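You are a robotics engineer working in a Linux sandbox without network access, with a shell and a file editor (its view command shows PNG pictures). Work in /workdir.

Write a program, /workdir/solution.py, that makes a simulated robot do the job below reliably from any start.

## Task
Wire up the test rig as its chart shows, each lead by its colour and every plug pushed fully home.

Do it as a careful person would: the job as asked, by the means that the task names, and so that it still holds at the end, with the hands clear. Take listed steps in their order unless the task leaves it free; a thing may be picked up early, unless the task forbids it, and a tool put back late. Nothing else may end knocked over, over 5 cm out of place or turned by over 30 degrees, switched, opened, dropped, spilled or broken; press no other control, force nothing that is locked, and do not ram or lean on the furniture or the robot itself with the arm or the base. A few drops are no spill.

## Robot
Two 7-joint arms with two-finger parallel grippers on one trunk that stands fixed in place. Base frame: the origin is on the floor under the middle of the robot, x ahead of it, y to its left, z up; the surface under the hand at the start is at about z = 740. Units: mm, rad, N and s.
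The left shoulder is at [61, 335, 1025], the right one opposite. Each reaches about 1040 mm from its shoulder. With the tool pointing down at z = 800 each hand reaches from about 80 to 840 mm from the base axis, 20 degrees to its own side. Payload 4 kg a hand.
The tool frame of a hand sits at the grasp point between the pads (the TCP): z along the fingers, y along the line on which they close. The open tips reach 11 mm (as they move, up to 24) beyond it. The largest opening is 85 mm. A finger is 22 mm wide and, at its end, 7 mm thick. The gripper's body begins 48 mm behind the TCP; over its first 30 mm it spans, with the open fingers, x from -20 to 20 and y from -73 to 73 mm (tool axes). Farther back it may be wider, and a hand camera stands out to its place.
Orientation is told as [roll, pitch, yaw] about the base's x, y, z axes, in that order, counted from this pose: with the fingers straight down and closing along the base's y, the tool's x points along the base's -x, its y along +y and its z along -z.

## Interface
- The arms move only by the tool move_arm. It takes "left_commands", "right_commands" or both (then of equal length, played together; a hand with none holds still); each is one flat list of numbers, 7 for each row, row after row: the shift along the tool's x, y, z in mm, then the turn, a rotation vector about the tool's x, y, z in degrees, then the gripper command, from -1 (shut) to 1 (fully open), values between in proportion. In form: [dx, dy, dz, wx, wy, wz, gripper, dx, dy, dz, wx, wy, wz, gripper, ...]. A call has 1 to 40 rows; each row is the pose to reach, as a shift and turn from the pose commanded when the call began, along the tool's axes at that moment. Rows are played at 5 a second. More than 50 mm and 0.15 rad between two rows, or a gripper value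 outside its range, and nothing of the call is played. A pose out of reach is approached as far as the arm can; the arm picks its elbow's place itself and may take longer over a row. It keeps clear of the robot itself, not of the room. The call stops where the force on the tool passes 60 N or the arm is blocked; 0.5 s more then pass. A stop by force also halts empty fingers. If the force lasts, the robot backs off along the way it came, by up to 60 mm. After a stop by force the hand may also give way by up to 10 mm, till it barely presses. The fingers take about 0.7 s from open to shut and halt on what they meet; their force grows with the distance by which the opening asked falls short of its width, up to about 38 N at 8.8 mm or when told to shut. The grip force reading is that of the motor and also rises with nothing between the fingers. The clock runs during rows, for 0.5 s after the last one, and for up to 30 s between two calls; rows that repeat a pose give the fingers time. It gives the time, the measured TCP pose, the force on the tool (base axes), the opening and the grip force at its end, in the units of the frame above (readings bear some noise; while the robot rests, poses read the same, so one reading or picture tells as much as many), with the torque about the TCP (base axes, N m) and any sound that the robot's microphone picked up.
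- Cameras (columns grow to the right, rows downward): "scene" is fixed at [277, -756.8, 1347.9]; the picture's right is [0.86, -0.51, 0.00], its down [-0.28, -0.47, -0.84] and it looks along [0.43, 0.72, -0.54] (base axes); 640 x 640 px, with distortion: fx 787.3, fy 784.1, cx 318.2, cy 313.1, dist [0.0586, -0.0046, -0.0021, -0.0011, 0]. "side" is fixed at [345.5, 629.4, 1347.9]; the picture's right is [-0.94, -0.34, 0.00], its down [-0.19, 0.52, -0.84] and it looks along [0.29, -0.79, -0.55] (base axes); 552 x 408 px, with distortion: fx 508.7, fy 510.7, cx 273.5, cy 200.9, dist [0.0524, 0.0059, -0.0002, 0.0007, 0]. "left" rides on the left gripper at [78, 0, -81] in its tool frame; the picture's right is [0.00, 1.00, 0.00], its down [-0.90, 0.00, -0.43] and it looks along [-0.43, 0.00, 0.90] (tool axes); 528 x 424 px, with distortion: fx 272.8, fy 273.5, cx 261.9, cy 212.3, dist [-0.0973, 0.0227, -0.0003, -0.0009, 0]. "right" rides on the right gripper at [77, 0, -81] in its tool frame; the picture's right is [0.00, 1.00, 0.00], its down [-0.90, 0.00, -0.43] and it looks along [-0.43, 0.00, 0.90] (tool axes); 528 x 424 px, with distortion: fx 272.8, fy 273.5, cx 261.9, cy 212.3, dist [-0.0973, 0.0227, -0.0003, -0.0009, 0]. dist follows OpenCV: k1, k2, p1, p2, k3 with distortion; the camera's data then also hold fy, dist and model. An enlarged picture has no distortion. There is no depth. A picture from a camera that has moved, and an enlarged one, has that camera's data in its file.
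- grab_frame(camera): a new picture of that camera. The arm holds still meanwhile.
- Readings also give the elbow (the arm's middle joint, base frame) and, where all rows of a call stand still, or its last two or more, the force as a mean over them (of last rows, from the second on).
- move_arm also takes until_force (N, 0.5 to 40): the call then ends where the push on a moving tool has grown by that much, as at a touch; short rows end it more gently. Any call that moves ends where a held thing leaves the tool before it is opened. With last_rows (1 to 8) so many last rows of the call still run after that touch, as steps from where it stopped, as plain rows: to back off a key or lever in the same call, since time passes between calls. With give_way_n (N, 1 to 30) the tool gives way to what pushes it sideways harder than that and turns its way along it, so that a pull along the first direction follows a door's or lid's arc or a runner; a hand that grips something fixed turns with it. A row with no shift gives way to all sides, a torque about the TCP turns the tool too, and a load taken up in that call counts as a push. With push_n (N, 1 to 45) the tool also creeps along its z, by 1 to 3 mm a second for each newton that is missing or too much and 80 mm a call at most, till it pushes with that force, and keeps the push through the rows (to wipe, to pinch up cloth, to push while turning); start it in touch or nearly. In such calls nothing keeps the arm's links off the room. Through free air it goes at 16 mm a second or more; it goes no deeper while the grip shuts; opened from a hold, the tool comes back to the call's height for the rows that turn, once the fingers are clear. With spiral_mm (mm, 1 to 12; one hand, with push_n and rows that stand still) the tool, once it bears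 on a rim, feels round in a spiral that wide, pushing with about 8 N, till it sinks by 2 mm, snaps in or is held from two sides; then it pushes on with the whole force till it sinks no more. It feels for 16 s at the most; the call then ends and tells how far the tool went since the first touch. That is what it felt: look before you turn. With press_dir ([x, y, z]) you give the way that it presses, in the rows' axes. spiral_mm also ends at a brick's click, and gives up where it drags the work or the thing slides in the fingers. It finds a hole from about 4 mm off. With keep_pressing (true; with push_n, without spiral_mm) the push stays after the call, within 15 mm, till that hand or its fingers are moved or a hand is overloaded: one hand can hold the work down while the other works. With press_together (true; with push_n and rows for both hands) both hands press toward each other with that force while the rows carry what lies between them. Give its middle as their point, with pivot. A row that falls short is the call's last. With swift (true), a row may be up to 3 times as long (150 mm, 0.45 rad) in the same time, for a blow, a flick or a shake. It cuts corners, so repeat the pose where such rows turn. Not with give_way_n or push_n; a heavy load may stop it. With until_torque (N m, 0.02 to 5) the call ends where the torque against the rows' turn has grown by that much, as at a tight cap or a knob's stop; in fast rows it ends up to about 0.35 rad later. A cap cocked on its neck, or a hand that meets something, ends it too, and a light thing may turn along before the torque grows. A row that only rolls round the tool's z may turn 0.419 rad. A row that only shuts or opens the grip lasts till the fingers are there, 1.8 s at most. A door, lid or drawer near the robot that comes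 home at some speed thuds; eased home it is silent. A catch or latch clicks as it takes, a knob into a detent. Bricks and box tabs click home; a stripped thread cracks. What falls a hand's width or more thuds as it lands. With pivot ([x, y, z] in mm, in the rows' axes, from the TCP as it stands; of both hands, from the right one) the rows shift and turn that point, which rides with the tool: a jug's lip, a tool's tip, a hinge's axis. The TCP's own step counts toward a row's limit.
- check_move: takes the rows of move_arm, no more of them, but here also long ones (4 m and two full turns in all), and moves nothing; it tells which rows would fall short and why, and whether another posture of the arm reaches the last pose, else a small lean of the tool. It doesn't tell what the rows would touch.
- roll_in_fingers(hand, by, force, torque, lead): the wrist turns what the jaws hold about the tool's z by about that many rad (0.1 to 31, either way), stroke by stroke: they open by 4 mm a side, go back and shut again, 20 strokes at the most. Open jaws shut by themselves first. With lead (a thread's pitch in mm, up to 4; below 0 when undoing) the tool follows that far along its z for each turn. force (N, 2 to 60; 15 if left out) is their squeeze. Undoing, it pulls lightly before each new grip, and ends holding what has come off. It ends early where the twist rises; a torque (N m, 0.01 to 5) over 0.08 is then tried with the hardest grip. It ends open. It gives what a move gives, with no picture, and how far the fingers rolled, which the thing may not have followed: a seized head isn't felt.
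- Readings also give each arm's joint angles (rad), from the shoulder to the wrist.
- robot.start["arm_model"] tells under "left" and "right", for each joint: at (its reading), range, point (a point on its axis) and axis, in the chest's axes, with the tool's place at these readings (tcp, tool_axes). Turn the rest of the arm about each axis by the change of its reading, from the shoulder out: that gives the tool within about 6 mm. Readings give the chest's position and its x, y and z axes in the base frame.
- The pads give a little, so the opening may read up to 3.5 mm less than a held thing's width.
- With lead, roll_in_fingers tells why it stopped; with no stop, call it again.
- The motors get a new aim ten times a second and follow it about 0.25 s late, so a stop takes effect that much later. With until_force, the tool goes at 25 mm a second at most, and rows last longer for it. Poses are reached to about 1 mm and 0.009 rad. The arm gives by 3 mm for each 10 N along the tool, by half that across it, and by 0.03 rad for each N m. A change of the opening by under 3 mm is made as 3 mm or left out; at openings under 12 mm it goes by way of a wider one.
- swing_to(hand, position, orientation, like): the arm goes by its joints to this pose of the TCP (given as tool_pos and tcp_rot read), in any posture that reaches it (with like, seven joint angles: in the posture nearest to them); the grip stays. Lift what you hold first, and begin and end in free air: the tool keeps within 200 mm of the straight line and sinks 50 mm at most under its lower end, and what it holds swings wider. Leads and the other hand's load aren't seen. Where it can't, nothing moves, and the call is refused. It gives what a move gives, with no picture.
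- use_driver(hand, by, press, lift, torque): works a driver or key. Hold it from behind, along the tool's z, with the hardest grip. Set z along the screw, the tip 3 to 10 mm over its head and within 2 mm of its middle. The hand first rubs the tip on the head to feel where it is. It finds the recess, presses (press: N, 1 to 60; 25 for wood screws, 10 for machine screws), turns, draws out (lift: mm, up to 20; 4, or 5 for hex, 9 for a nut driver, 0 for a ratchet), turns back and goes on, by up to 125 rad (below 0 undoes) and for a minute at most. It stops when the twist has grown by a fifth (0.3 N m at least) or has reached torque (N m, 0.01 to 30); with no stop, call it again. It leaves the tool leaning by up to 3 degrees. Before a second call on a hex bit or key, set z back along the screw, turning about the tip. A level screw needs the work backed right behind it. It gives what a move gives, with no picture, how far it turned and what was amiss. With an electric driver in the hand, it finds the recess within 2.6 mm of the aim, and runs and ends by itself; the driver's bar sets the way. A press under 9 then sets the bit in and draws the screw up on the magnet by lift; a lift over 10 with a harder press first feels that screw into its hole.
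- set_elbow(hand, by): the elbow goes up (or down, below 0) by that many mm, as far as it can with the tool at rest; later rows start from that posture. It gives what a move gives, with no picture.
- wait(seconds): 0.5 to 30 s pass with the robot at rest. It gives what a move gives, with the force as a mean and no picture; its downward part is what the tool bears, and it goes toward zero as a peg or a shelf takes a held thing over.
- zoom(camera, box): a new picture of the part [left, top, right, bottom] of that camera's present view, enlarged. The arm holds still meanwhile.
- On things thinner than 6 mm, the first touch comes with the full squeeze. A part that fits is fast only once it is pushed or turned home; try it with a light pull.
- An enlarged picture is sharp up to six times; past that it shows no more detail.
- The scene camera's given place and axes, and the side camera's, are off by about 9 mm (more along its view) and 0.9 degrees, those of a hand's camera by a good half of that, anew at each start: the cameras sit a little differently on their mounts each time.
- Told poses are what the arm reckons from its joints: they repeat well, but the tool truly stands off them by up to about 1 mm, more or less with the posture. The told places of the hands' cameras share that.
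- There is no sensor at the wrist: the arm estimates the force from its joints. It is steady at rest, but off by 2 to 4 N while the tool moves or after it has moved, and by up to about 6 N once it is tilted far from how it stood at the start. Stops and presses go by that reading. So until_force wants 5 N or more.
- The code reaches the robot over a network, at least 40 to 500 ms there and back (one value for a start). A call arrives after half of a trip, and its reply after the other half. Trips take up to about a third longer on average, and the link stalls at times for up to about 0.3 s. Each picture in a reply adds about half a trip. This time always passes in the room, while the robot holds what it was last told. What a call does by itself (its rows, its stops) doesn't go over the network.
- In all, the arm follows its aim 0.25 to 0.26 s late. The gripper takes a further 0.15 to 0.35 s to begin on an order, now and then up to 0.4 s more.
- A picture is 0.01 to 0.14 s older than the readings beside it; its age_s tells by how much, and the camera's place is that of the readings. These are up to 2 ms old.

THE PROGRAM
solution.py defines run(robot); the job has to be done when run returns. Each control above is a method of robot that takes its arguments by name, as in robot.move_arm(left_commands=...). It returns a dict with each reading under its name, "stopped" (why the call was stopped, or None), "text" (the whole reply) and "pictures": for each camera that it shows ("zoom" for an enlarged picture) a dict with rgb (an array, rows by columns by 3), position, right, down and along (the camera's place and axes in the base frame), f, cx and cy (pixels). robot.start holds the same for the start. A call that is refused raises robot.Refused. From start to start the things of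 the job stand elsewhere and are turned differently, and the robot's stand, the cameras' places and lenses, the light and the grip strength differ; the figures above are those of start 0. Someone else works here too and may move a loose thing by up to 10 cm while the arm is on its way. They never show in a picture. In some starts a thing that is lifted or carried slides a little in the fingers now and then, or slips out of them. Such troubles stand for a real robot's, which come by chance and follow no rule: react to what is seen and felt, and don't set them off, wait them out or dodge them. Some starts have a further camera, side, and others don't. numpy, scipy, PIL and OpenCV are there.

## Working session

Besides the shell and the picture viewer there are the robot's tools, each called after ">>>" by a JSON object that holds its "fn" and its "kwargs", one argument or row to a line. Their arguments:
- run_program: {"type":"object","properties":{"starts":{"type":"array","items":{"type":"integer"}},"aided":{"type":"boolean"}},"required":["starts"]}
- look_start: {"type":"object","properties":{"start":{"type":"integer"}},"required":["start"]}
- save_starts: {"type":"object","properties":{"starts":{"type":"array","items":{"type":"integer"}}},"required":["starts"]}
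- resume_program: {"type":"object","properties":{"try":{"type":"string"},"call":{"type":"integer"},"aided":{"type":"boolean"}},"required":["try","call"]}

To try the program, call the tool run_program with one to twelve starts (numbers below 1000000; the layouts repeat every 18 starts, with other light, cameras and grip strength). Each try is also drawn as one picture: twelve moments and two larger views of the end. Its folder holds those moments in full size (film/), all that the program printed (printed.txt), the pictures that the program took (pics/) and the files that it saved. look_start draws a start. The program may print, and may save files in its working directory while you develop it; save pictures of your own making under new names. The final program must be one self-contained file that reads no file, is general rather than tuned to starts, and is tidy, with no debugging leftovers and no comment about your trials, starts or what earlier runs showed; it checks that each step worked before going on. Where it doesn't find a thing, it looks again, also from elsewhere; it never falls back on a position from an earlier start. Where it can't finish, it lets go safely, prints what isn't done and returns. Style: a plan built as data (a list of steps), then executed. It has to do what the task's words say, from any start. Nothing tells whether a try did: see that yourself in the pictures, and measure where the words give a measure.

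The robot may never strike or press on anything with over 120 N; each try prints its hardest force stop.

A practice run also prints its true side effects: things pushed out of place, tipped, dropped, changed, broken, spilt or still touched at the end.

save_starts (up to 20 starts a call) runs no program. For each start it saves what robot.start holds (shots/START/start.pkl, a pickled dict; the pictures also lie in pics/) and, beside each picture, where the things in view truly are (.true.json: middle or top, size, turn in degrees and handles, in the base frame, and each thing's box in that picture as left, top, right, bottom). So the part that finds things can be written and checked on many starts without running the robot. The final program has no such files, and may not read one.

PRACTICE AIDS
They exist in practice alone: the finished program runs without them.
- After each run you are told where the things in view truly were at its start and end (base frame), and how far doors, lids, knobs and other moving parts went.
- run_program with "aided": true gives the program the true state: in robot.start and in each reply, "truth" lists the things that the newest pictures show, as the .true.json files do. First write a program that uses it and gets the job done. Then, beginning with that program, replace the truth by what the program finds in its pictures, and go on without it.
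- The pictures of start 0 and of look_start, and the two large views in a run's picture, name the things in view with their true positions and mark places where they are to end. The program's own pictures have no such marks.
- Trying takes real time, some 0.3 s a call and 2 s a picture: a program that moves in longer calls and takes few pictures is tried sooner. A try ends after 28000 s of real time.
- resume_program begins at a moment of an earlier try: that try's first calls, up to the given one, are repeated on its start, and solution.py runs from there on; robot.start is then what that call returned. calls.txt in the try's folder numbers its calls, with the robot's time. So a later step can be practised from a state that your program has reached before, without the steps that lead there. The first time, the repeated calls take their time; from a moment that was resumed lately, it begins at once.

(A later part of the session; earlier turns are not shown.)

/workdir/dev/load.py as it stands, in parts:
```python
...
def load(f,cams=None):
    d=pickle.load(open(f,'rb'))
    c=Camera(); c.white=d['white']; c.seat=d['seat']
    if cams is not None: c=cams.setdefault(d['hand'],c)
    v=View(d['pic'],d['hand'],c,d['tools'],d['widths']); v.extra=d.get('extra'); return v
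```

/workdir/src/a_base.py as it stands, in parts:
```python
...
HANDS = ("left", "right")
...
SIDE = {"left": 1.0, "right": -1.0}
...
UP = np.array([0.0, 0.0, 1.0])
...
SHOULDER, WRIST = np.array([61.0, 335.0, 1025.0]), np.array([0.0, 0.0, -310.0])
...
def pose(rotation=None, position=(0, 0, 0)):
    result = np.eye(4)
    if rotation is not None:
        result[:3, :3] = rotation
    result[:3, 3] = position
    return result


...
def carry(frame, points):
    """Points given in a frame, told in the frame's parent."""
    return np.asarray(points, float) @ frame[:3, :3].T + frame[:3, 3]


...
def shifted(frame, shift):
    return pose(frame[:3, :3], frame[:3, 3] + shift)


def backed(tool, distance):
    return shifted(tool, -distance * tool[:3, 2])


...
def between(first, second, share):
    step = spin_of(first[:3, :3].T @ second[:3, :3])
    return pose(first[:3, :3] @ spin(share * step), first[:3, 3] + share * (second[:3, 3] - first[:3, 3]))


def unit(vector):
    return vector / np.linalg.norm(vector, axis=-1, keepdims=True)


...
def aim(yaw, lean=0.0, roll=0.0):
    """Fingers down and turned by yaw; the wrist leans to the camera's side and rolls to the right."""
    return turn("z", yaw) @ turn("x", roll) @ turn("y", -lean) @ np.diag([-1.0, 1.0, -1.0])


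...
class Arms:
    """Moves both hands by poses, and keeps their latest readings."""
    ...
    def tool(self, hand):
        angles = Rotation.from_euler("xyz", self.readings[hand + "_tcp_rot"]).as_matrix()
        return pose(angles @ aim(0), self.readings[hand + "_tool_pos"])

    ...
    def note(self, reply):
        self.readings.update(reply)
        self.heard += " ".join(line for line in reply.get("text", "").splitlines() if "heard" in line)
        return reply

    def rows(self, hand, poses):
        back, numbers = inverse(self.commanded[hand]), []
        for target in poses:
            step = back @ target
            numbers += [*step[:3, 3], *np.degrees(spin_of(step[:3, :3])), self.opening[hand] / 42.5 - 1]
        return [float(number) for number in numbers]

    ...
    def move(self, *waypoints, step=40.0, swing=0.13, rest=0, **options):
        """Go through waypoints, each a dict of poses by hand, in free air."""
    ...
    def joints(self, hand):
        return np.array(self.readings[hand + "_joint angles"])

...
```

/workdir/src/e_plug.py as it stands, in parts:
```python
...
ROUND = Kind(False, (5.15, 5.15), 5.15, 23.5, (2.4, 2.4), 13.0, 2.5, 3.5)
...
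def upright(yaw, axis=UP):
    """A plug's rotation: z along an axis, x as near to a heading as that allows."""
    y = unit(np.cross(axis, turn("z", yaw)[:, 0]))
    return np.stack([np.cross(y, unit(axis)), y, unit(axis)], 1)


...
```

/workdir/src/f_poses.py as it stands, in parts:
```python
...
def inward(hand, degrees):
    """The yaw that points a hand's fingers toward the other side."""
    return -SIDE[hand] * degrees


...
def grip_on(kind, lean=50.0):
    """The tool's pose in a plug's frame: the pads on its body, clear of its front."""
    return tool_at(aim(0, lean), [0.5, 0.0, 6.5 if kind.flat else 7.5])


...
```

```bash
cd /workdir; ls runs/014_start1 | head -20; head -c 1500 runs/014_start1/calls.txt; echo; sed -n 1,128p runs/014_start1/printed.txt | grep -E "^\[|margins" | cut -c1-200; python3 -c "
import pickle,numpy as np
M=pickle.load(open('shots/0/start.pkl','rb'))['arm_model']
for h in M: 
    if isinstance(M[h],dict): print(h,{k:np.round(v,3).tolist() for k,v in M[h].items() if not isinstance(v,str)})
    else: print(h,M[h])
"
```

```text
001__surveyrig_left.pkl
002__surveyrig_right.pkl
003__surveyrig_left.pkl
004__surveyrig_right.pkl
005__surveyrig_left.pkl
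006__surveyrig_right.pkl
007__surveyrig_left.pkl
008__surveyrig_right.pkl
009__surveyrig_left.pkl
010__surveyrig_right.pkl
011__readwiring_left.pkl
012__readwiring_right.pkl
013_blue_pickup_right.pkl
014_blue_pickup_right.pkl
015_blue_takefirst_left.pkl
016_blue_takefirst_left.pkl
017_blue_takefirst_left.pkl
018_blue_takesecond_right.pkl
019_blue_takesecond_right.pkl
020_blue_measureplugs_left.pkl
1 1.6 s move_arm
2 1.7 s grab_frame
3 1.8 s grab_frame
4 4.1 s move_arm
5 4.1 s zoom
6 4.2 s zoom
7 6.9 s move_arm
8 7.0 s zoom
9 7.1 s zoom
10 9.9 s move_arm
11 10.0 s zoom
12 10.1 s zoom
13 12.0 s move_arm
14 12.1 s zoom
15 12.2 s zoom
16 14.2 s move_arm
17 14.3 s grab_frame
18 14.4 s grab_frame
19 17.9 s move_arm
20 18.0 s zoom
21 18.2 s check_move
22 19.6 s move_arm
23 19.7 s zoom
24 21.5 s move_arm
25 24.2 s move_arm
26 25.9 s move_arm
27 29.3 s move_arm
28 31.2 s move_arm
29 34.4 s move_arm
30 35.4 s move_arm
31 35.5 s zoom
32 36.8 s move_arm
33 36.9 s zoom
34 38.2 s move_arm
35 38.3 s zoom
36 40.0 s move_arm
37 41.8 s move_arm
38 43.4 s move_arm
39 45.3 s move_arm
40 49.0 s move_arm
41 50.0 s move_arm
42 50.0 s zoom
43 51.6 s move_arm
44 51.7 s zoom
45 53.5 s move_arm
46 55.4 s move_arm
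47 57.1 s move_arm
48 57.2 s zoom
49 57.3 s zoom
50 57.5 s zoom
51 57.7 s zoom
52 60.9 s move_arm
53 61.0 s zoom
54 62.2 s move_arm
55 63.4 s move_arm
56 63.5 s zoom
57 63.6 s zoom
58 64.8 s move_arm
59 65.7 s move_arm
60 66.8 s move_arm
61 67.8 s move_arm
62 68.6 s move_arm
63 69.3 s move_arm
64 70.1 s move_arm
65 70.9 s move_arm
66 71.7 s move_arm
67 72.5 s move_arm
68 73.2 s move_arm
69 74.0 s move_arm
70 74.8 s move_arm
71 76.0 s move_arm
72 76.9 s move_arm
73 78.5 s move_arm
74 79.7 s move_arm
75 79.8 s check_move
76 81.5 s move_arm
77 82.9 s move_arm
78 83.0 s zoom
79 83.1 s zoom
80 84.5 s move_arm
81 85.5 s move_arm
82 86.4 s move_arm
83 87.4 s move_arm
84 88.3 s move_arm
85 89.0
[0 s c0 p0] survey_rig  [] w 85.2 85.2
    margins [((-0.01, 7), 1241), ((0.06, 7), 1223)]
[12 s c15 p10] read_wiring  [] w 85.2 85.2
    margins [((0.74, 4), 1417), ((0.69, 4), 1408)]
[14 s c18 p12] pick_up blue [] w 85.2 85.2
    margins [((0.16, 7), 1435), ((0.15, 7), 1142)]
[31 s c27 p14] take_first blue [] w 26.4 3.1
    margins [((0.32, 7), 1401), ((0.22, 7), 1352)]
[45 s c38 p17] take_second blue [] w 10.5 26.4
    margins [((0.47, 7), 1417), ((0.05, 7), 1414)]
[55 s c45 p19] measure_plugs blue [] w 10.5 9.9
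    margins [((0.44, 7), 1420), ((0.41, 7), 1408)]
[57 s c50 p23] plug_in blue ['right'] w 10.5 9.9
    margins [((0.53, 7), 1326), ((0.52, 7), 1316)]
[80 s c73 p26] plug_in blue ['left'] w 10.5 16.7
    margins [((0.49, 7), 1251), ((0.49, 4), 1382)]
[99 s c94 p28] pick_up yellow [] w 16.7 16.7
    margins [((-0.01, 7), 1441), ((0.47, 5), 1287)]
[115 s c103 p30] take_first yellow [] w 25.7 3.1
    margins [((0.36, 7), 1413), ((0.61, 6), 1424)]
[127 s c112 p32] take_second yellow [] w 9.9 26.0
    margins [((0.5, 7), 1416), ((0.17, 4), 1425)]
[137 s c119 p34] measure_plugs yellow [] w 9.9 9.9
    margins [((0.47, 7), 1419), ((0.64, 4), 1433)]
[140 s c124 p38] plug_in yellow ['right'] w 9.9 9.9
    margins [((0.56, 7), 1335), ((0.69, 4), 1319)]
[160 s c146 p41] plug_in yellow ['left'] w 9.9 16.7
    margins [((0.56, 7), 1259), ((0.38, 4), 1396)]
[176 s c164 p43] pick_up orange [] w 17.1 16.7
    margins [((-0.01, 7), 1440), ((0.44, 4), 1295)]
[193 s c173 p45] take_first orange [] w 26.0 2.8
    margins [((0.34, 7), 1413), ((0.49, 6), 1411)]
[205 s c182 p47] take_second orange [] w 10.5 26.0
    margins [((0.48, 7), 1415), ((0.16, 4), 1404)]
[215 s c189 p49] measure_plugs orange [] w 10.5 9.9
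    margins [((0.46, 7), 1419), ((0.53, 4), 1429)]
[216 s c194 p53] plug_in orange ['right'] w 10.5 9.9
    margins [((0.51, 7), 1346), ((0.58, 4), 1286)]
[236 s c213 p56] plug_in orange ['left'] w 10.5 16.7
    margins [((0.5, 7), 1273), ((0.28, 4), 1375)]Traceback (most recent call last):
  File "<string>", line 5, in <module>
    if isinstance(M[h],dict): print(h,{k:np.round(v,3).tolist() for k,v in M[h].items() if not isinstance(v,str)})
                                         ~~~~~~~~^^^^^
    return _wrapfunc(a, 'round', decimals=decimals, out=out)
    return _wrapit(obj, method, *args, **kwds)
    result = getattr(arr, method)(*args, **kwds)
numpy._core._exceptions._UFuncOutputCastingError: Cannot cast ufunc 'multiply' output from dtype('float64') to dtype('bool') with casting rule 'same_kind'
```

```bash
cd /workdir; for s in 1 2 3 4 5 6 7 8 12 13 14 16; do echo "== $s"; grep -E "MOVE|setback" runs/014_start$s/printed.txt | head -3 | cut -c1-330; done
```

```text
== 1
    MOVE the left hand fell short of its aim take_second 1266 [('right', array([ 1.8, -0.4, 16. ]), 643, array([ 3.1, -0.4,  2.5,  1.4,  3.1, -1. , -0.2])), ('left', array([  1.4, -27.6, -34.4]), 367, array([-0.2,  0.2, -1. ,  2.1,  1.3,  0.4,  1.7]))]
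setback: the left hand fell short of its aim
    MOVE the right hand fell short of its aim take_second 1266 [('right', array([ 2.4,  0.8, 15. ]), 643, array([ 3.1, -0.4,  2.5,  1.4,  3.1, -1.1, -0.2])), ('left', array([-0.5,  0.2, -0. ]), 367, array([ 0.2,  0.4, -0.8,  2.1,  1.6,  0.7,  1.2]))]
== 2
setback: the purple plug and receiver CH2 can't be seen together
setback: the purple plug and receiver CH2 can't be seen together
setback: the purple plug and receiver CH2 can't be seen together
== 3
    MOVE the left hand fell short of its aim take_second 1266 [('right', array([ 4.1, -2.2, 21. ]), 643, array([ 3.1, -0.3,  2.5,  1.4,  3.1, -1. , -0.2])), ('left', array([  2.5, -26.9, -34.6]), 367, array([-0.1,  0.2, -0.9,  2.1,  1.2,  0.4,  1.8]))]
setback: the left hand fell short of its aim
    MOVE the right hand fell short of its aim take_second 1266 [('right', array([ 4.4, -1.2, 19.5]), 643, array([ 3.1, -0.4,  2.5,  1.4,  3. , -1. , -0.2])), ('left', array([-0.4, -0.1,  0.1]), 367, array([ 0.3,  0.3, -0.7,  2.1,  1.7,  0.6,  1.2]))]
== 4
    MOVE stopped in row 4 (left hand): the held thing left the tool; the commanded pose is now the measured one measure_plugs 1292 [('left', array([-1.6, -0.5, -0.5]), 386, array([-0.5,  0.4, -1.1,  2. ,  0.9,  0.1,  2.6])), ('right', array([-0.1, -1.4,  1. ]), 412, array([-0.5,  0.4, -1.2,  2. ,  0.9,  0.3,  2.6]))]
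setback: stopped in row 4 (left hand): the held thing left the tool; the commanded pose is now the measured one
    MOVE the left hand fell short of its aim take_second 1266 [('right', array([ 3.7, -1.9, 20. ]), 643, array([ 3.1, -0.4,  2.5,  1.4,  3. , -1. , -0.2])), ('left', array([  1.3, -25.2, -33.4]), 367, array([-0.4,  0.5, -1.4,  2.1,  1.5,  0.7,  1.6]))]
== 5
    MOVE the left hand fell short of its aim bring_over 1347 [('left', array([-2. ,  0.5, -4.8]), 468, array([ 1.1,  0.8,  0.5,  1.8,  0.1, -0.3,  2.6])), ('right', array([ 0.5, -0.2, -0. ]), 337, array([ 2.1, -0.8,  1.8,  2.3,  1.3,  0.3,  2.9]))]
setback: the left hand fell short of its aim
    MOVE the right hand fell short of its aim bring_over 1338 [('right', array([  8.3,   2.6, -12.8]), 440, array([ 3.1, -1.1,  1.6,  2. ,  2.1,  1.6,  1.3])), ('left', array([ 0.6, -0.1, -0.6]), 321, array([-0.4,  0.7, -1.1,  2.3,  2.6,  0.6,  1. ]))]
== 6
    MOVE the left hand fell short of its aim take_second 1266 [('right', array([ 3.3, -1.9, 19.5]), 643, array([ 3.1, -0.4,  2.5,  1.4,  3. , -1. , -0.2])), ('left', array([  0.1, -26.4, -34.8]), 367, array([-0.4,  0.4, -1.4,  2.1,  1.4,  0.7,  1.6]))]
setback: the left hand fell short of its aim
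    MOVE the right hand fell short of its aim take_second 1266 [('right', array([ 3.7, -0.7, 18.6]), 643, array([ 3.1, -0.4,  2.5,  1.4,  3. , -1. , -0.2])), ('left', array([-0.3, -0.3,  0.2]), 367, array([ 0.1,  0.5, -1.1,  2.1,  1.7,  0.9,  1.2]))]
== 7
setback: the fingers did not get the yellow cord
setback: the orange plug and controller C can't be seen together
setback: the purple plug and receiver CH2 can't be seen together
== 8
    MOVE the left hand fell short of its aim take_second 1266 [('right', array([ 2.8, -2.3, 22.3]), 643, array([ 3.1, -0.3,  2.6,  1.5,  3. , -0.9, -0.1])), ('left', array([  1.4, -41.1, -53.2]), 367, array([-0.5,  0.2, -1.2,  2. ,  0.8,  0.4,  2.2]))]
setback: the left hand fell short of its aim
    MOVE the right hand fell short of its aim take_second 1266 [('right', array([ 3.6,  0.2, 20.2]), 643, array([ 3.1, -0.3,  2.6,  1.4,  3. , -1. , -0.2])), ('left', array([-0.7, -0. ,  0.5]), 367, array([ 0.3,  0.3, -0.7,  2.1,  1.7,  0.7,  1.2]))]
== 12
    MOVE the left hand fell short of its aim take_second 1266 [('right', array([ 1.1, -2.1, 23.7]), 643, array([ 3.1, -0.3,  2.6,  1.5,  3. , -0.9, -0.1])), ('left', array([  1.2, -39.7, -51.3]), 367, array([-0.5,  0.2, -1.2,  2. ,  0.8,  0.4,  2.2]))]
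setback: the left hand fell short of its aim
    MOVE the right hand fell short of its aim take_second 1266 [('right', array([ 1.8,  0.3, 20.7]), 643, array([ 3.1, -0.4,  2.5,  1.4,  3. , -1. , -0.1])), ('left', array([-0.7, -0.3, -0. ]), 367, array([ 0.3,  0.3, -0.7,  2.1,  1.6,  0.6,  1.2]))]
== 13
setback: the orange lead is no longer where it was
setback: the orange lead is no longer where it was
setback: the orange lead is no longer where it was
== 14
setback: the purple plug and receiver CH2 can't be seen together
setback: the green plug and servo IN can't be seen together
== 16
    MOVE the left hand fell short of its aim bring_over 1338 [('right', array([ 22. , -10. , -35.2]), 425, array([ 3.1, -0.3,  2.7,  1.9,  3. , -0.3,  0.4])), ('left', array([  8.9, -11.9, -23.4]), 368, array([ 0.4,  0.3, -0.1,  2.1,  0.6, -0.2,  2.7]))]
setback: the left hand fell short of its aim
    MOVE stopped in row 3 (left hand): the held thing left the tool; the commanded pose is now the measured one measure_plugs 1292 [('left', array([-0.1, -0.8, -0.3]), 376, array([-0.6,  0.4, -1.2,  2.1,  1.3,  0.1,  2.2])), ('right', array([-0.7,  0.1, -0.2]), 445, array([ 3. , -0.2,  2.5,  1.9,  3. , -0.4,  0.5]))]
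```

```bash
cd /workdir; cp solution.py tmp/solution_014.py; cat dev/build.sh; python3 -c "
import pickle,numpy as np
M=pickle.load(open('shots/0/start.pkl','rb'))['arm_model']
for k,v in M['left'].items(): print(k,v)
print([ (k,v) for k,v in M.items() if k not in ('left','right')])
print(M['right']['axis'],M['right']['point'],M['right']['at'])
"
cat > src/z_elbow.py <<'EOF'
np.set_printoptions(precision=2, suppress=True, linewidth=200)
def swiv(a, h):
    s=SHOULDER*[1,SIDE[h],1]; e=np.array(a.readings[h+'_elbow']); ax=unit(carry(a.tool(h),WRIST)-s); u=unit(UP-ax*ax[2]); o=np.cross(ax,u)*-SIDE[h]
    return round(np.degrees(np.arctan2((e-s)@o,(e-s)@u)))
def show(a, tag):
    print('%-14s %.1f' % (tag, a.readings['time_s']), *[(swiv(a,h), round(a.readings[h+'_elbow'][2]), a.joints(h)) for h in HANDS])
def run(robot):
    a = Arms(robot); show(a, 'start')
    rest = {h: pose(aim(0, 5), [520, SIDE[h]*190, 1040]) for h in HANDS}
    a.move(rest); show(a, 'rest')
    for k in range(2):
        a.move(rest, rest=10); show(a, 'still')
    def elbow(by):
        for h in HANDS:
            r = a.note(robot.set_elbow(hand=h, by=by)); a.commanded[h] = a.tool(h)
        print([l for l in r['text'].split('\n') if 'elbow' in l and not l.startswith(('left_','right_'))]); show(a, 'elbow %d' % by)
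    elbow(-150)
    for k in range(2):
        a.move(rest, rest=10); show(a, 'still')
    for k in range(3):
        a.move({h: shifted(rest[h], [20,0,0]) for h in HANDS}); show(a, 'small'); a.move(rest); show(a, 'back')
    for k in range(3):
        a.move({h: shifted(rest[h], [100,0,-60]) for h in HANDS}); show(a, 'long'); a.move(rest); show(a, 'back')
    for k in range(3):
        a.move({h: shifted(rest[h], [100,0,-60]) for h in HANDS}, step=10); show(a, 'slow long'); a.move(rest, step=10); show(a, 'back')
    take = {h: pose(upright(inward(h, 45)), [560, SIDE[h]*55, 990]) @ grip_on(ROUND) for h in HANDS}
    print(robot.check_move(left_commands=a.rows('left', [take['left']]))['text'])
    for by in (0, -100, -200):
        if by: elbow(by)
        for s in (.25,.5,.75,1):
            a.move({h: between(rest[h], take[h], s) for h in HANDS}); show(a, 'take %.2f' % s)
        a.move(take, rest=10); show(a, 'still')
        a.move(rest); show(a, 'back')
        a.move(take); show(a, 'take')
        a.move(rest); show(a, 'back')
    a.move(take); elbow(-200); a.move(take, rest=10); show(a, 'still')
    for k in range(3):
        a.move({h: backed(take[h], 40) for h in HANDS}); show(a, 'backed'); a.move(take); show(a, 'take')
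    a.move(rest); show(a, 'rest')
    for like in ((-0.9,1.1,-1.6,1.7,1.1,1.4,2.9), (-0.9,1.1,-1.6,1.7,1.1-np.pi,-1.4,2.9-np.pi)):
        for h in HANDS:
            r = a.note(robot.swing_to(hand=h, position=rest[h][:3,3].tolist(), orientation=Rotation.from_matrix(rest[h][:3,:3] @ aim(0).T).as_euler('xyz').tolist(), like=list(like))); a.commanded[h] = a.tool(h)
        print([l for l in r['text'].split('\n') if not l.startswith(('left_','right_'))]); show(a, 'swing')
        for k in range(2):
            a.move(take); show(a, 'take')
            a.move(rest); show(a, 'back')
EOF
cat src/a_base.py src/b_rig.py src/c_chart.py src/d_lead.py src/e_plug.py src/f_poses.py src/z_elbow.py > solution.py
```

```text
#!/bin/sh
cd /workdir/src; cat [a-x]_*.py "$@" > ../solution.py
at [0.20577, 0.40474, -0.5058, 1.40586, 0.1953, 1.38038, 2.42671]
range [[-3.05433, 3.05433], [-2.19911, 2.19911], [-3.05433, 3.05433], [0.03491, 2.53073], [-3.05433, 3.05433], [-2.04204, 2.04204], [-3.05433, 3.05433]]
point [[60.0, 330.0, -128.4], [61.1, 335.3, 0.0], [143.5, 324.6, 193.4], [220.7, 302.8, 388.0], [371.4, 163.8, 349.8], [449.9, 95.6, 329.8], [449.9, 95.4, 162.4]]
axis [[0.0, 0.0, -1.0], [0.2043, 0.9789, 0.0], [0.3855, -0.0805, 0.9192], [0.6147, 0.7654, -0.1908], [0.7421, -0.6431, -0.1889], [0.6549, 0.7557, -0.0002], [0.0002, -0.0004, -1.0]]
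slides [False, False, False, False, False, False, False]
tcp [449.9, 95.3, 20.3]
tool_axes [[-1.0, -0.0008, -0.0002], [-0.0008, 1.0, -0.0004], [0.0002, -0.0004, -1.0]]
[]
[[0.0, 0.0, 1.0], [0.7914, 0.6112, 0.0], [-0.321, 0.4157, -0.851], [-0.5022, 0.6871, 0.5251], [-0.8195, -0.572, -0.0353], [-0.5723, 0.82, -0.0009], [-0.0016, -0.0001, 1.0]] [[60.0, -330.0, -128.4], [55.7, -333.3, 0.0], [118.2, -424.6, 179.0], [182.6, -507.7, 361.4], [350.2, -384.1, 372.1], [436.9, -323.4, 375.8], [437.1, -323.2, 208.4]] [-0.91316, 0.55292, -1.54828, 1.51547, 0.55414, 1.60483, 2.53177]
```

>>> {"fn": "run_program", "kwargs": {
  "starts": [0],
  "aided": true
}}

```text
start 0: the program ran to its end; ended at 168 s after 77 calls; force stops 0; side effects: none; picture: runs/015_start0/film.png
truly, at the start (base frame, mm): blue lead middle [808.0, -359.0, 743.0]; blue plug middle [824.0, -283.0, 745.0], turned -27.0 degrees; blue plug middle [862.0, -302.0, 745.0], turned -27.0 degrees; yellow lead middle [668.0, -389.0, 743.0]; yellow plug middle [677.0, -311.0, 745.0], turned -22.0 degrees; yellow plug middle [716.0, -326.0, 745.0], turned -22.0 degrees; orange lead middle [471.0, -233.0, 743.0]; orange plug middle [481.0, -156.0, 745.0], turned -23.0 degrees; orange plug middle [519.0, -172.0, 745.0], turned -23.0 degrees; green lead middle [711.0, 235.0, 742.0]; green plug middle [672.0, 171.0, 743.0], turned -14.0 degrees; green plug middle [713.0, 161.0, 743.0], turned -14.0 degrees; purple lead middle [468.0, 144.0, 742.0]; purple plug middle [488.0, 73.0, 743.0], turned 32.0 degrees; purple plug middle [523.0, 95.0, 743.0], turned 32.0 degrees
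truly, at the end (base frame, mm): blue lead middle [808.0, -359.0, 743.0]; blue plug middle [824.0, -283.0, 745.0], turned -27.0 degrees; blue plug middle [862.0, -302.0, 745.0], turned -27.0 degrees; yellow lead middle [668.0, -389.0, 743.0]; yellow plug middle [677.0, -311.0, 745.0], turned -22.0 degrees; yellow plug middle [716.0, -326.0, 745.0], turned -22.0 degrees; orange lead middle [471.0, -233.0, 743.0]; orange plug middle [481.0, -156.0, 745.0], turned -23.0 degrees; orange plug middle [519.0, -172.0, 745.0], turned -23.0 degrees; green lead middle [711.0, 235.0, 742.0]; green plug middle [672.0, 171.0, 743.0], turned -14.0 degrees; green plug middle [713.0, 161.0, 743.0], turned -14.0 degrees; purple lead middle [468.0, 144.0, 742.0]; purple plug middle [488.0, 73.0, 743.0], turned 32.0 degrees; purple plug middle [523.0, 95.0, 743.0], turned 32.0 degrees; motor heatsink middle [560.0, 450.0, 749.0], turned -90.0 degrees
83,  1.65,  2.31]))
take           116.1 (123, 1031, array([-0.3 ,  1.57, -2.29,  2.03,  1.93,  1.66,  2.35])) (121, 1038, array([-0.32,  1.55, -2.27,  2.03,  1.93,  1.62,  2.34]))
backed         116.9 (124, 1057, array([-0.34,  1.51, -2.36,  2.06,  1.84,  1.69,  2.32])) (123, 1061, array([-0.36,  1.5 , -2.34,  2.06,  1.83,  1.66,  2.31]))
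take           117.7 (123, 1031, array([-0.3 ,  1.57, -2.29,  2.03,  1.93,  1.66,  2.35])) (121, 1039, array([-0.32,  1.55, -2.26,  2.03,  1.92,  1.62,  2.34]))
rest           120.3 (77, 1270, array([-0.38,  0.96, -1.75,  1.4 ,  1.06,  1.78,  2.01])) (77, 1269, array([-0.38,  0.97, -1.75,  1.41,  1.07,  1.77,  2.01]))
['time_s: 125.2', 'chest position: [-0.0, 0.2, 1024.9]', 'chest axes: [[1.0, 0.0, 0.0], [0.0, 1.0, 0.0], [0.0, 0.0, 1.0]]']
swing          125.2 (37, 1379, array([-0.33,  0.58, -1.11,  1.41,  0.58,  1.4 ,  2.37])) (37, 1379, array([-0.33,  0.58, -1.11,  1.41,  0.58,  1.41,  2.37]))
take           127.8 (28, 1401, array([-0.5 ,  0.48, -1.08,  2.02,  1.14,  0.09,  2.48])) (27, 1402, array([-0.5 ,  0.47, -1.08,  2.03,  1.14,  0.08,  2.48]))
back           130.4 (36, 1381, array([-0.33,  0.57, -1.1 ,  1.42,  0.57,  1.39,  2.37])) (36, 1381, array([-0.33,  0.57, -1.1 ,  1.41,  0.56,  1.39,  2.38]))
take           133.0 (27, 1402, array([-0.5 ,  0.47, -1.08,  2.02,  1.1 ,  0.09,  2.51])) (27, 1403, array([-0.49,  0.47, -1.06,  2.03,  1.1 ,  0.07,  2.51]))
back           135.4 (35, 1383, array([-0.32,  0.57, -1.08,  1.41,  0.56,  1.38,  2.38])) (35, 1384, array([-0.32,  0.56, -1.08,  1.42,  0.55,  1.38,  2.38]))
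['time_s: 158.4', 'chest position: [-0.0, 0.2, 1024.9]', 'chest axes: [[1.0, 0.0, 0.0], [0.0, 1.0, 0.0], [0.0, 0.0, 1.0]]']
swing          158.4 (55, 1335, array([-0.4 ,  0.76, -1.44,  1.41, -2.32, -1.55, -0.97])) (54, 1337, array([-0.4 ,  0.75, -1.43,  1.41, -2.33, -1.54, -0.96]))
take           160.8 (59, 1305, array([-0.63,  0.86, -1.57,  2.03, -1.51, -0.6 , -0.98])) (58, 1306, array([-0.62,  0.85, -1.57,  2.02, -1.51, -0.6 , -0.98]))
back           163.2 (53, 1341, array([-0.4 ,  0.74, -1.4 ,  1.41, -2.35, -1.53, -0.94])) (54, 1339, array([-0.4 ,  0.74, -1.42,  1.41, -2.34, -1.54, -0.95]))
take           165.6 (57, 1314, array([-0.62,  0.83, -1.55,  2.02, -1.53, -0.58, -0.98])) (56, 1314, array([-0.63,  0.83, -1.55,  2.02, -1.53, -0.57, -0.97]))
back           168.0 (52, 1343, array([-0.4 ,  0.73, -1.4 ,  1.41, -2.36, -1.52, -0.93])) (52, 1344, array([-0.4 ,  0.72, -1.39,  1.41, -2.37, -1.52, -0.93]))
```

```bash
cd /workdir; cut -c1-120 runs/015_start0/printed.txt | sed -E 's/array//g; s/\) \([0-9]+, .*//' | head -70
```

```text
start          0.0 (14, 1413, ([ 0.21,  0.41, -0.51,  1.41,  0.2 ,  1.38,  2.43])
rest           1.6 (13, 1413, ([-0.  ,  0.41, -0.47,  1.42,  0.23,  1.28,  2.66])
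still          4.4 (13, 1413, ([-0.  ,  0.4 , -0.47,  1.42,  0.23,  1.28,  2.66])
still          7.2 (13, 1413, ([-0.  ,  0.4 , -0.47,  1.42,  0.23,  1.28,  2.66])
[]
elbow -150     12.6 (78, 1266, ([-0.38,  0.98, -1.76,  1.41,  1.08,  1.78,  2.  ])
still          15.4 (77, 1270, ([-0.38,  0.96, -1.75,  1.41,  1.07,  1.77,  2.  ])
still          18.2 (77, 1270, ([-0.38,  0.96, -1.75,  1.41,  1.07,  1.77,  2.  ])
small          19.1 (73, 1278, ([-0.36,  0.94, -1.67,  1.33,  1.04,  1.74,  2.08])
back           19.9 (72, 1284, ([-0.39,  0.92, -1.69,  1.41,  1.02,  1.72,  2.03])
small          20.7 (73, 1277, ([-0.36,  0.94, -1.67,  1.33,  1.04,  1.74,  2.08])
back           21.6 (73, 1284, ([-0.39,  0.92, -1.69,  1.41,  1.02,  1.73,  2.04])
small          22.4 (73, 1278, ([-0.36,  0.94, -1.66,  1.33,  1.04,  1.74,  2.09])
back           23.3 (72, 1286, ([-0.39,  0.92, -1.68,  1.41,  1.01,  1.72,  2.04])
long           24.5 (76, 1228, ([-0.27,  1.08, -1.55,  1.16,  1.18,  1.7 ,  2.22])
back           25.7 (72, 1286, ([-0.4 ,  0.92, -1.68,  1.41,  1.02,  1.72,  2.03])
long           27.0 (75, 1229, ([-0.27,  1.08, -1.55,  1.16,  1.18,  1.69,  2.22])
back           28.3 (72, 1286, ([-0.4 ,  0.92, -1.68,  1.41,  1.02,  1.72,  2.03])
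long           30.2 (75, 1232, ([-0.27,  1.07, -1.54,  1.17,  1.17,  1.69,  2.22])
back           31.4 (72, 1285, ([-0.39,  0.92, -1.69,  1.41,  1.02,  1.72,  2.03])
slow long      34.5 (75, 1231, ([-0.27,  1.07, -1.54,  1.16,  1.17,  1.69,  2.22])
back           38.2 (72, 1284, ([-0.39,  0.92, -1.69,  1.4 ,  1.02,  1.73,  2.04])
slow long      41.2 (75, 1231, ([-0.27,  1.07, -1.54,  1.16,  1.17,  1.69,  2.22])
back           44.2 (72, 1285, ([-0.39,  0.92, -1.68,  1.41,  1.02,  1.72,  2.04])
slow long      47.3 (76, 1228, ([-0.27,  1.08, -1.56,  1.16,  1.18,  1.7 ,  2.22])
back           50.3 (72, 1284, ([-0.39,  0.92, -1.69,  1.41,  1.02,  1.72,  2.03])
every row is in reach
take 0.25      51.6 (74, 1281, ([-0.45,  0.93, -1.77,  1.58,  1.13,  1.54,  2.09])
take 0.50      53.0 (77, 1265, ([-0.5 ,  0.98, -1.84,  1.76,  1.3 ,  1.36,  2.11])
take 0.75      54.2 (79, 1241, ([-0.53,  1.05, -1.86,  1.91,  1.5 ,  1.19,  2.15])
take 1.00      55.4 (84, 1198, ([-0.56,  1.16, -1.85,  2.02,  1.74,  1.02,  2.22])
still          58.2 (84, 1198, ([-0.56,  1.16, -1.85,  2.02,  1.74,  1.02,  2.21])
back           60.8 (72, 1284, ([-0.39,  0.92, -1.68,  1.4 ,  1.01,  1.72,  2.05])
take           63.4 (83, 1201, ([-0.56,  1.15, -1.85,  2.03,  1.75,  1.01,  2.21])
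back           65.9 (71, 1290, ([-0.4 ,  0.9 , -1.66,  1.4 ,  0.99,  1.7 ,  2.05])
[]
elbow -100     69.1 (100, 1193, ([-0.29,  1.17, -2.05,  1.41,  1.3 ,  2.05,  1.87])
take 0.25      70.3 (89, 1226, ([-0.38,  1.09, -1.96,  1.59,  1.29,  1.75,  2.  ])
take 0.50      71.7 (92, 1207, ([-0.42,  1.14, -2.01,  1.76,  1.44,  1.58,  2.06])
take 0.75      73.0 (96, 1172, ([-0.45,  1.23, -2.04,  1.91,  1.62,  1.45,  2.15])
take 1.00      74.2 (100, 1128, ([-0.47,  1.34, -2.02,  2.02,  1.81,  1.29,  2.26])
still          77.0 (100, 1128, ([-0.47,  1.34, -2.03,  2.02,  1.81,  1.29,  2.25])
back           79.6 (76, 1271, ([-0.38,  0.96, -1.74,  1.4 ,  1.06,  1.77,  2.02])
take           82.0 (89, 1176, ([-0.53,  1.22, -1.91,  2.02,  1.76,  1.1 ,  2.23])
back           84.4 (75, 1275, ([-0.38,  0.95, -1.72,  1.4 ,  1.04,  1.76,  2.02])
[]
elbow -200     87.4 (98, 1200, ([-0.3 ,  1.16, -2.02,  1.41,  1.28,  2.03,  1.89])
take 0.25      88.6 (89, 1228, ([-0.39,  1.08, -1.95,  1.59,  1.28,  1.73,  2.  ])
take 0.50      89.9 (91, 1210, ([-0.43,  1.13, -2.  ,  1.76,  1.43,  1.56,  2.07])
take 0.75      91.1 (95, 1178, ([-0.46,  1.21, -2.02,  1.92,  1.61,  1.42,  2.14])
take 1.00      92.4 (100, 1128, ([-0.48,  1.33, -2.02,  2.03,  1.81,  1.27,  2.26])
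still          95.2 (100, 1128, ([-0.48,  1.34, -2.02,  2.03,  1.81,  1.27,  2.26])
back           97.7 (77, 1268, ([-0.38,  0.97, -1.75,  1.41,  1.07,  1.77,  2.  ])
take           100.1 (90, 1171, ([-0.53,  1.23, -1.92,  2.03,  1.77,  1.12,  2.23])
back           102.5 (77, 1269, ([-0.39,  0.97, -1.75,  1.41,  1.06,  1.77,  2.  ])
[]
elbow -200     110.0 (140, 972, ([-0.14,  1.71, -2.51,  2.04,  2.05,  1.91,  2.46])
still          112.8 (139, 977, ([-0.15,  1.69, -2.5 ,  2.03,  2.04,  1.9 ,  2.45])
backed         113.7 (133, 1027, ([-0.26,  1.57, -2.46,  2.06,  1.89,  1.83,  2.35])
take           114.5 (123, 1032, ([-0.3 ,  1.56, -2.29,  2.03,  1.93,  1.66,  2.35])
backed         115.3 (125, 1054, ([-0.34,  1.51, -2.36,  2.06,  1.84,  1.7 ,  2.32])
take           116.1 (123, 1031, ([-0.3 ,  1.57, -2.29,  2.03,  1.93,  1.66,  2.35])
backed         116.9 (124, 1057, ([-0.34,  1.51, -2.36,  2.06,  1.84,  1.69,  2.32])
take           117.7 (123, 1031, ([-0.3 ,  1.57, -2.29,  2.03,  1.93,  1.66,  2.35])
rest           120.3 (77, 1270, ([-0.38,  0.96, -1.75,  1.4 ,  1.06,  1.78,  2.01])
['time_s: 125.2', 'chest position: [-0.0, 0.2, 1024.9]', 'chest axes: [[1.0, 0.0, 0.0], [0.0, 1.0, 0.0], [0.0, 0.0, 1.0]
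swing          125.2 (37, 1379, ([-0.33,  0.58, -1.11,  1.41,  0.58,  1.4 ,  2.37])
take           127.8 (28, 1401, ([-0.5 ,  0.48, -1.08,  2.02,  1.14,  0.09,  2.48])
back           130.4 (36, 1381, ([-0.33,  0.57, -1.1 ,  1.42,  0.57,  1.39,  2.37])
take           133.0 (27, 1402, ([-0.5 ,  0.47, -1.08,  2.02,  1.1 ,  0.09,  2.51])
```

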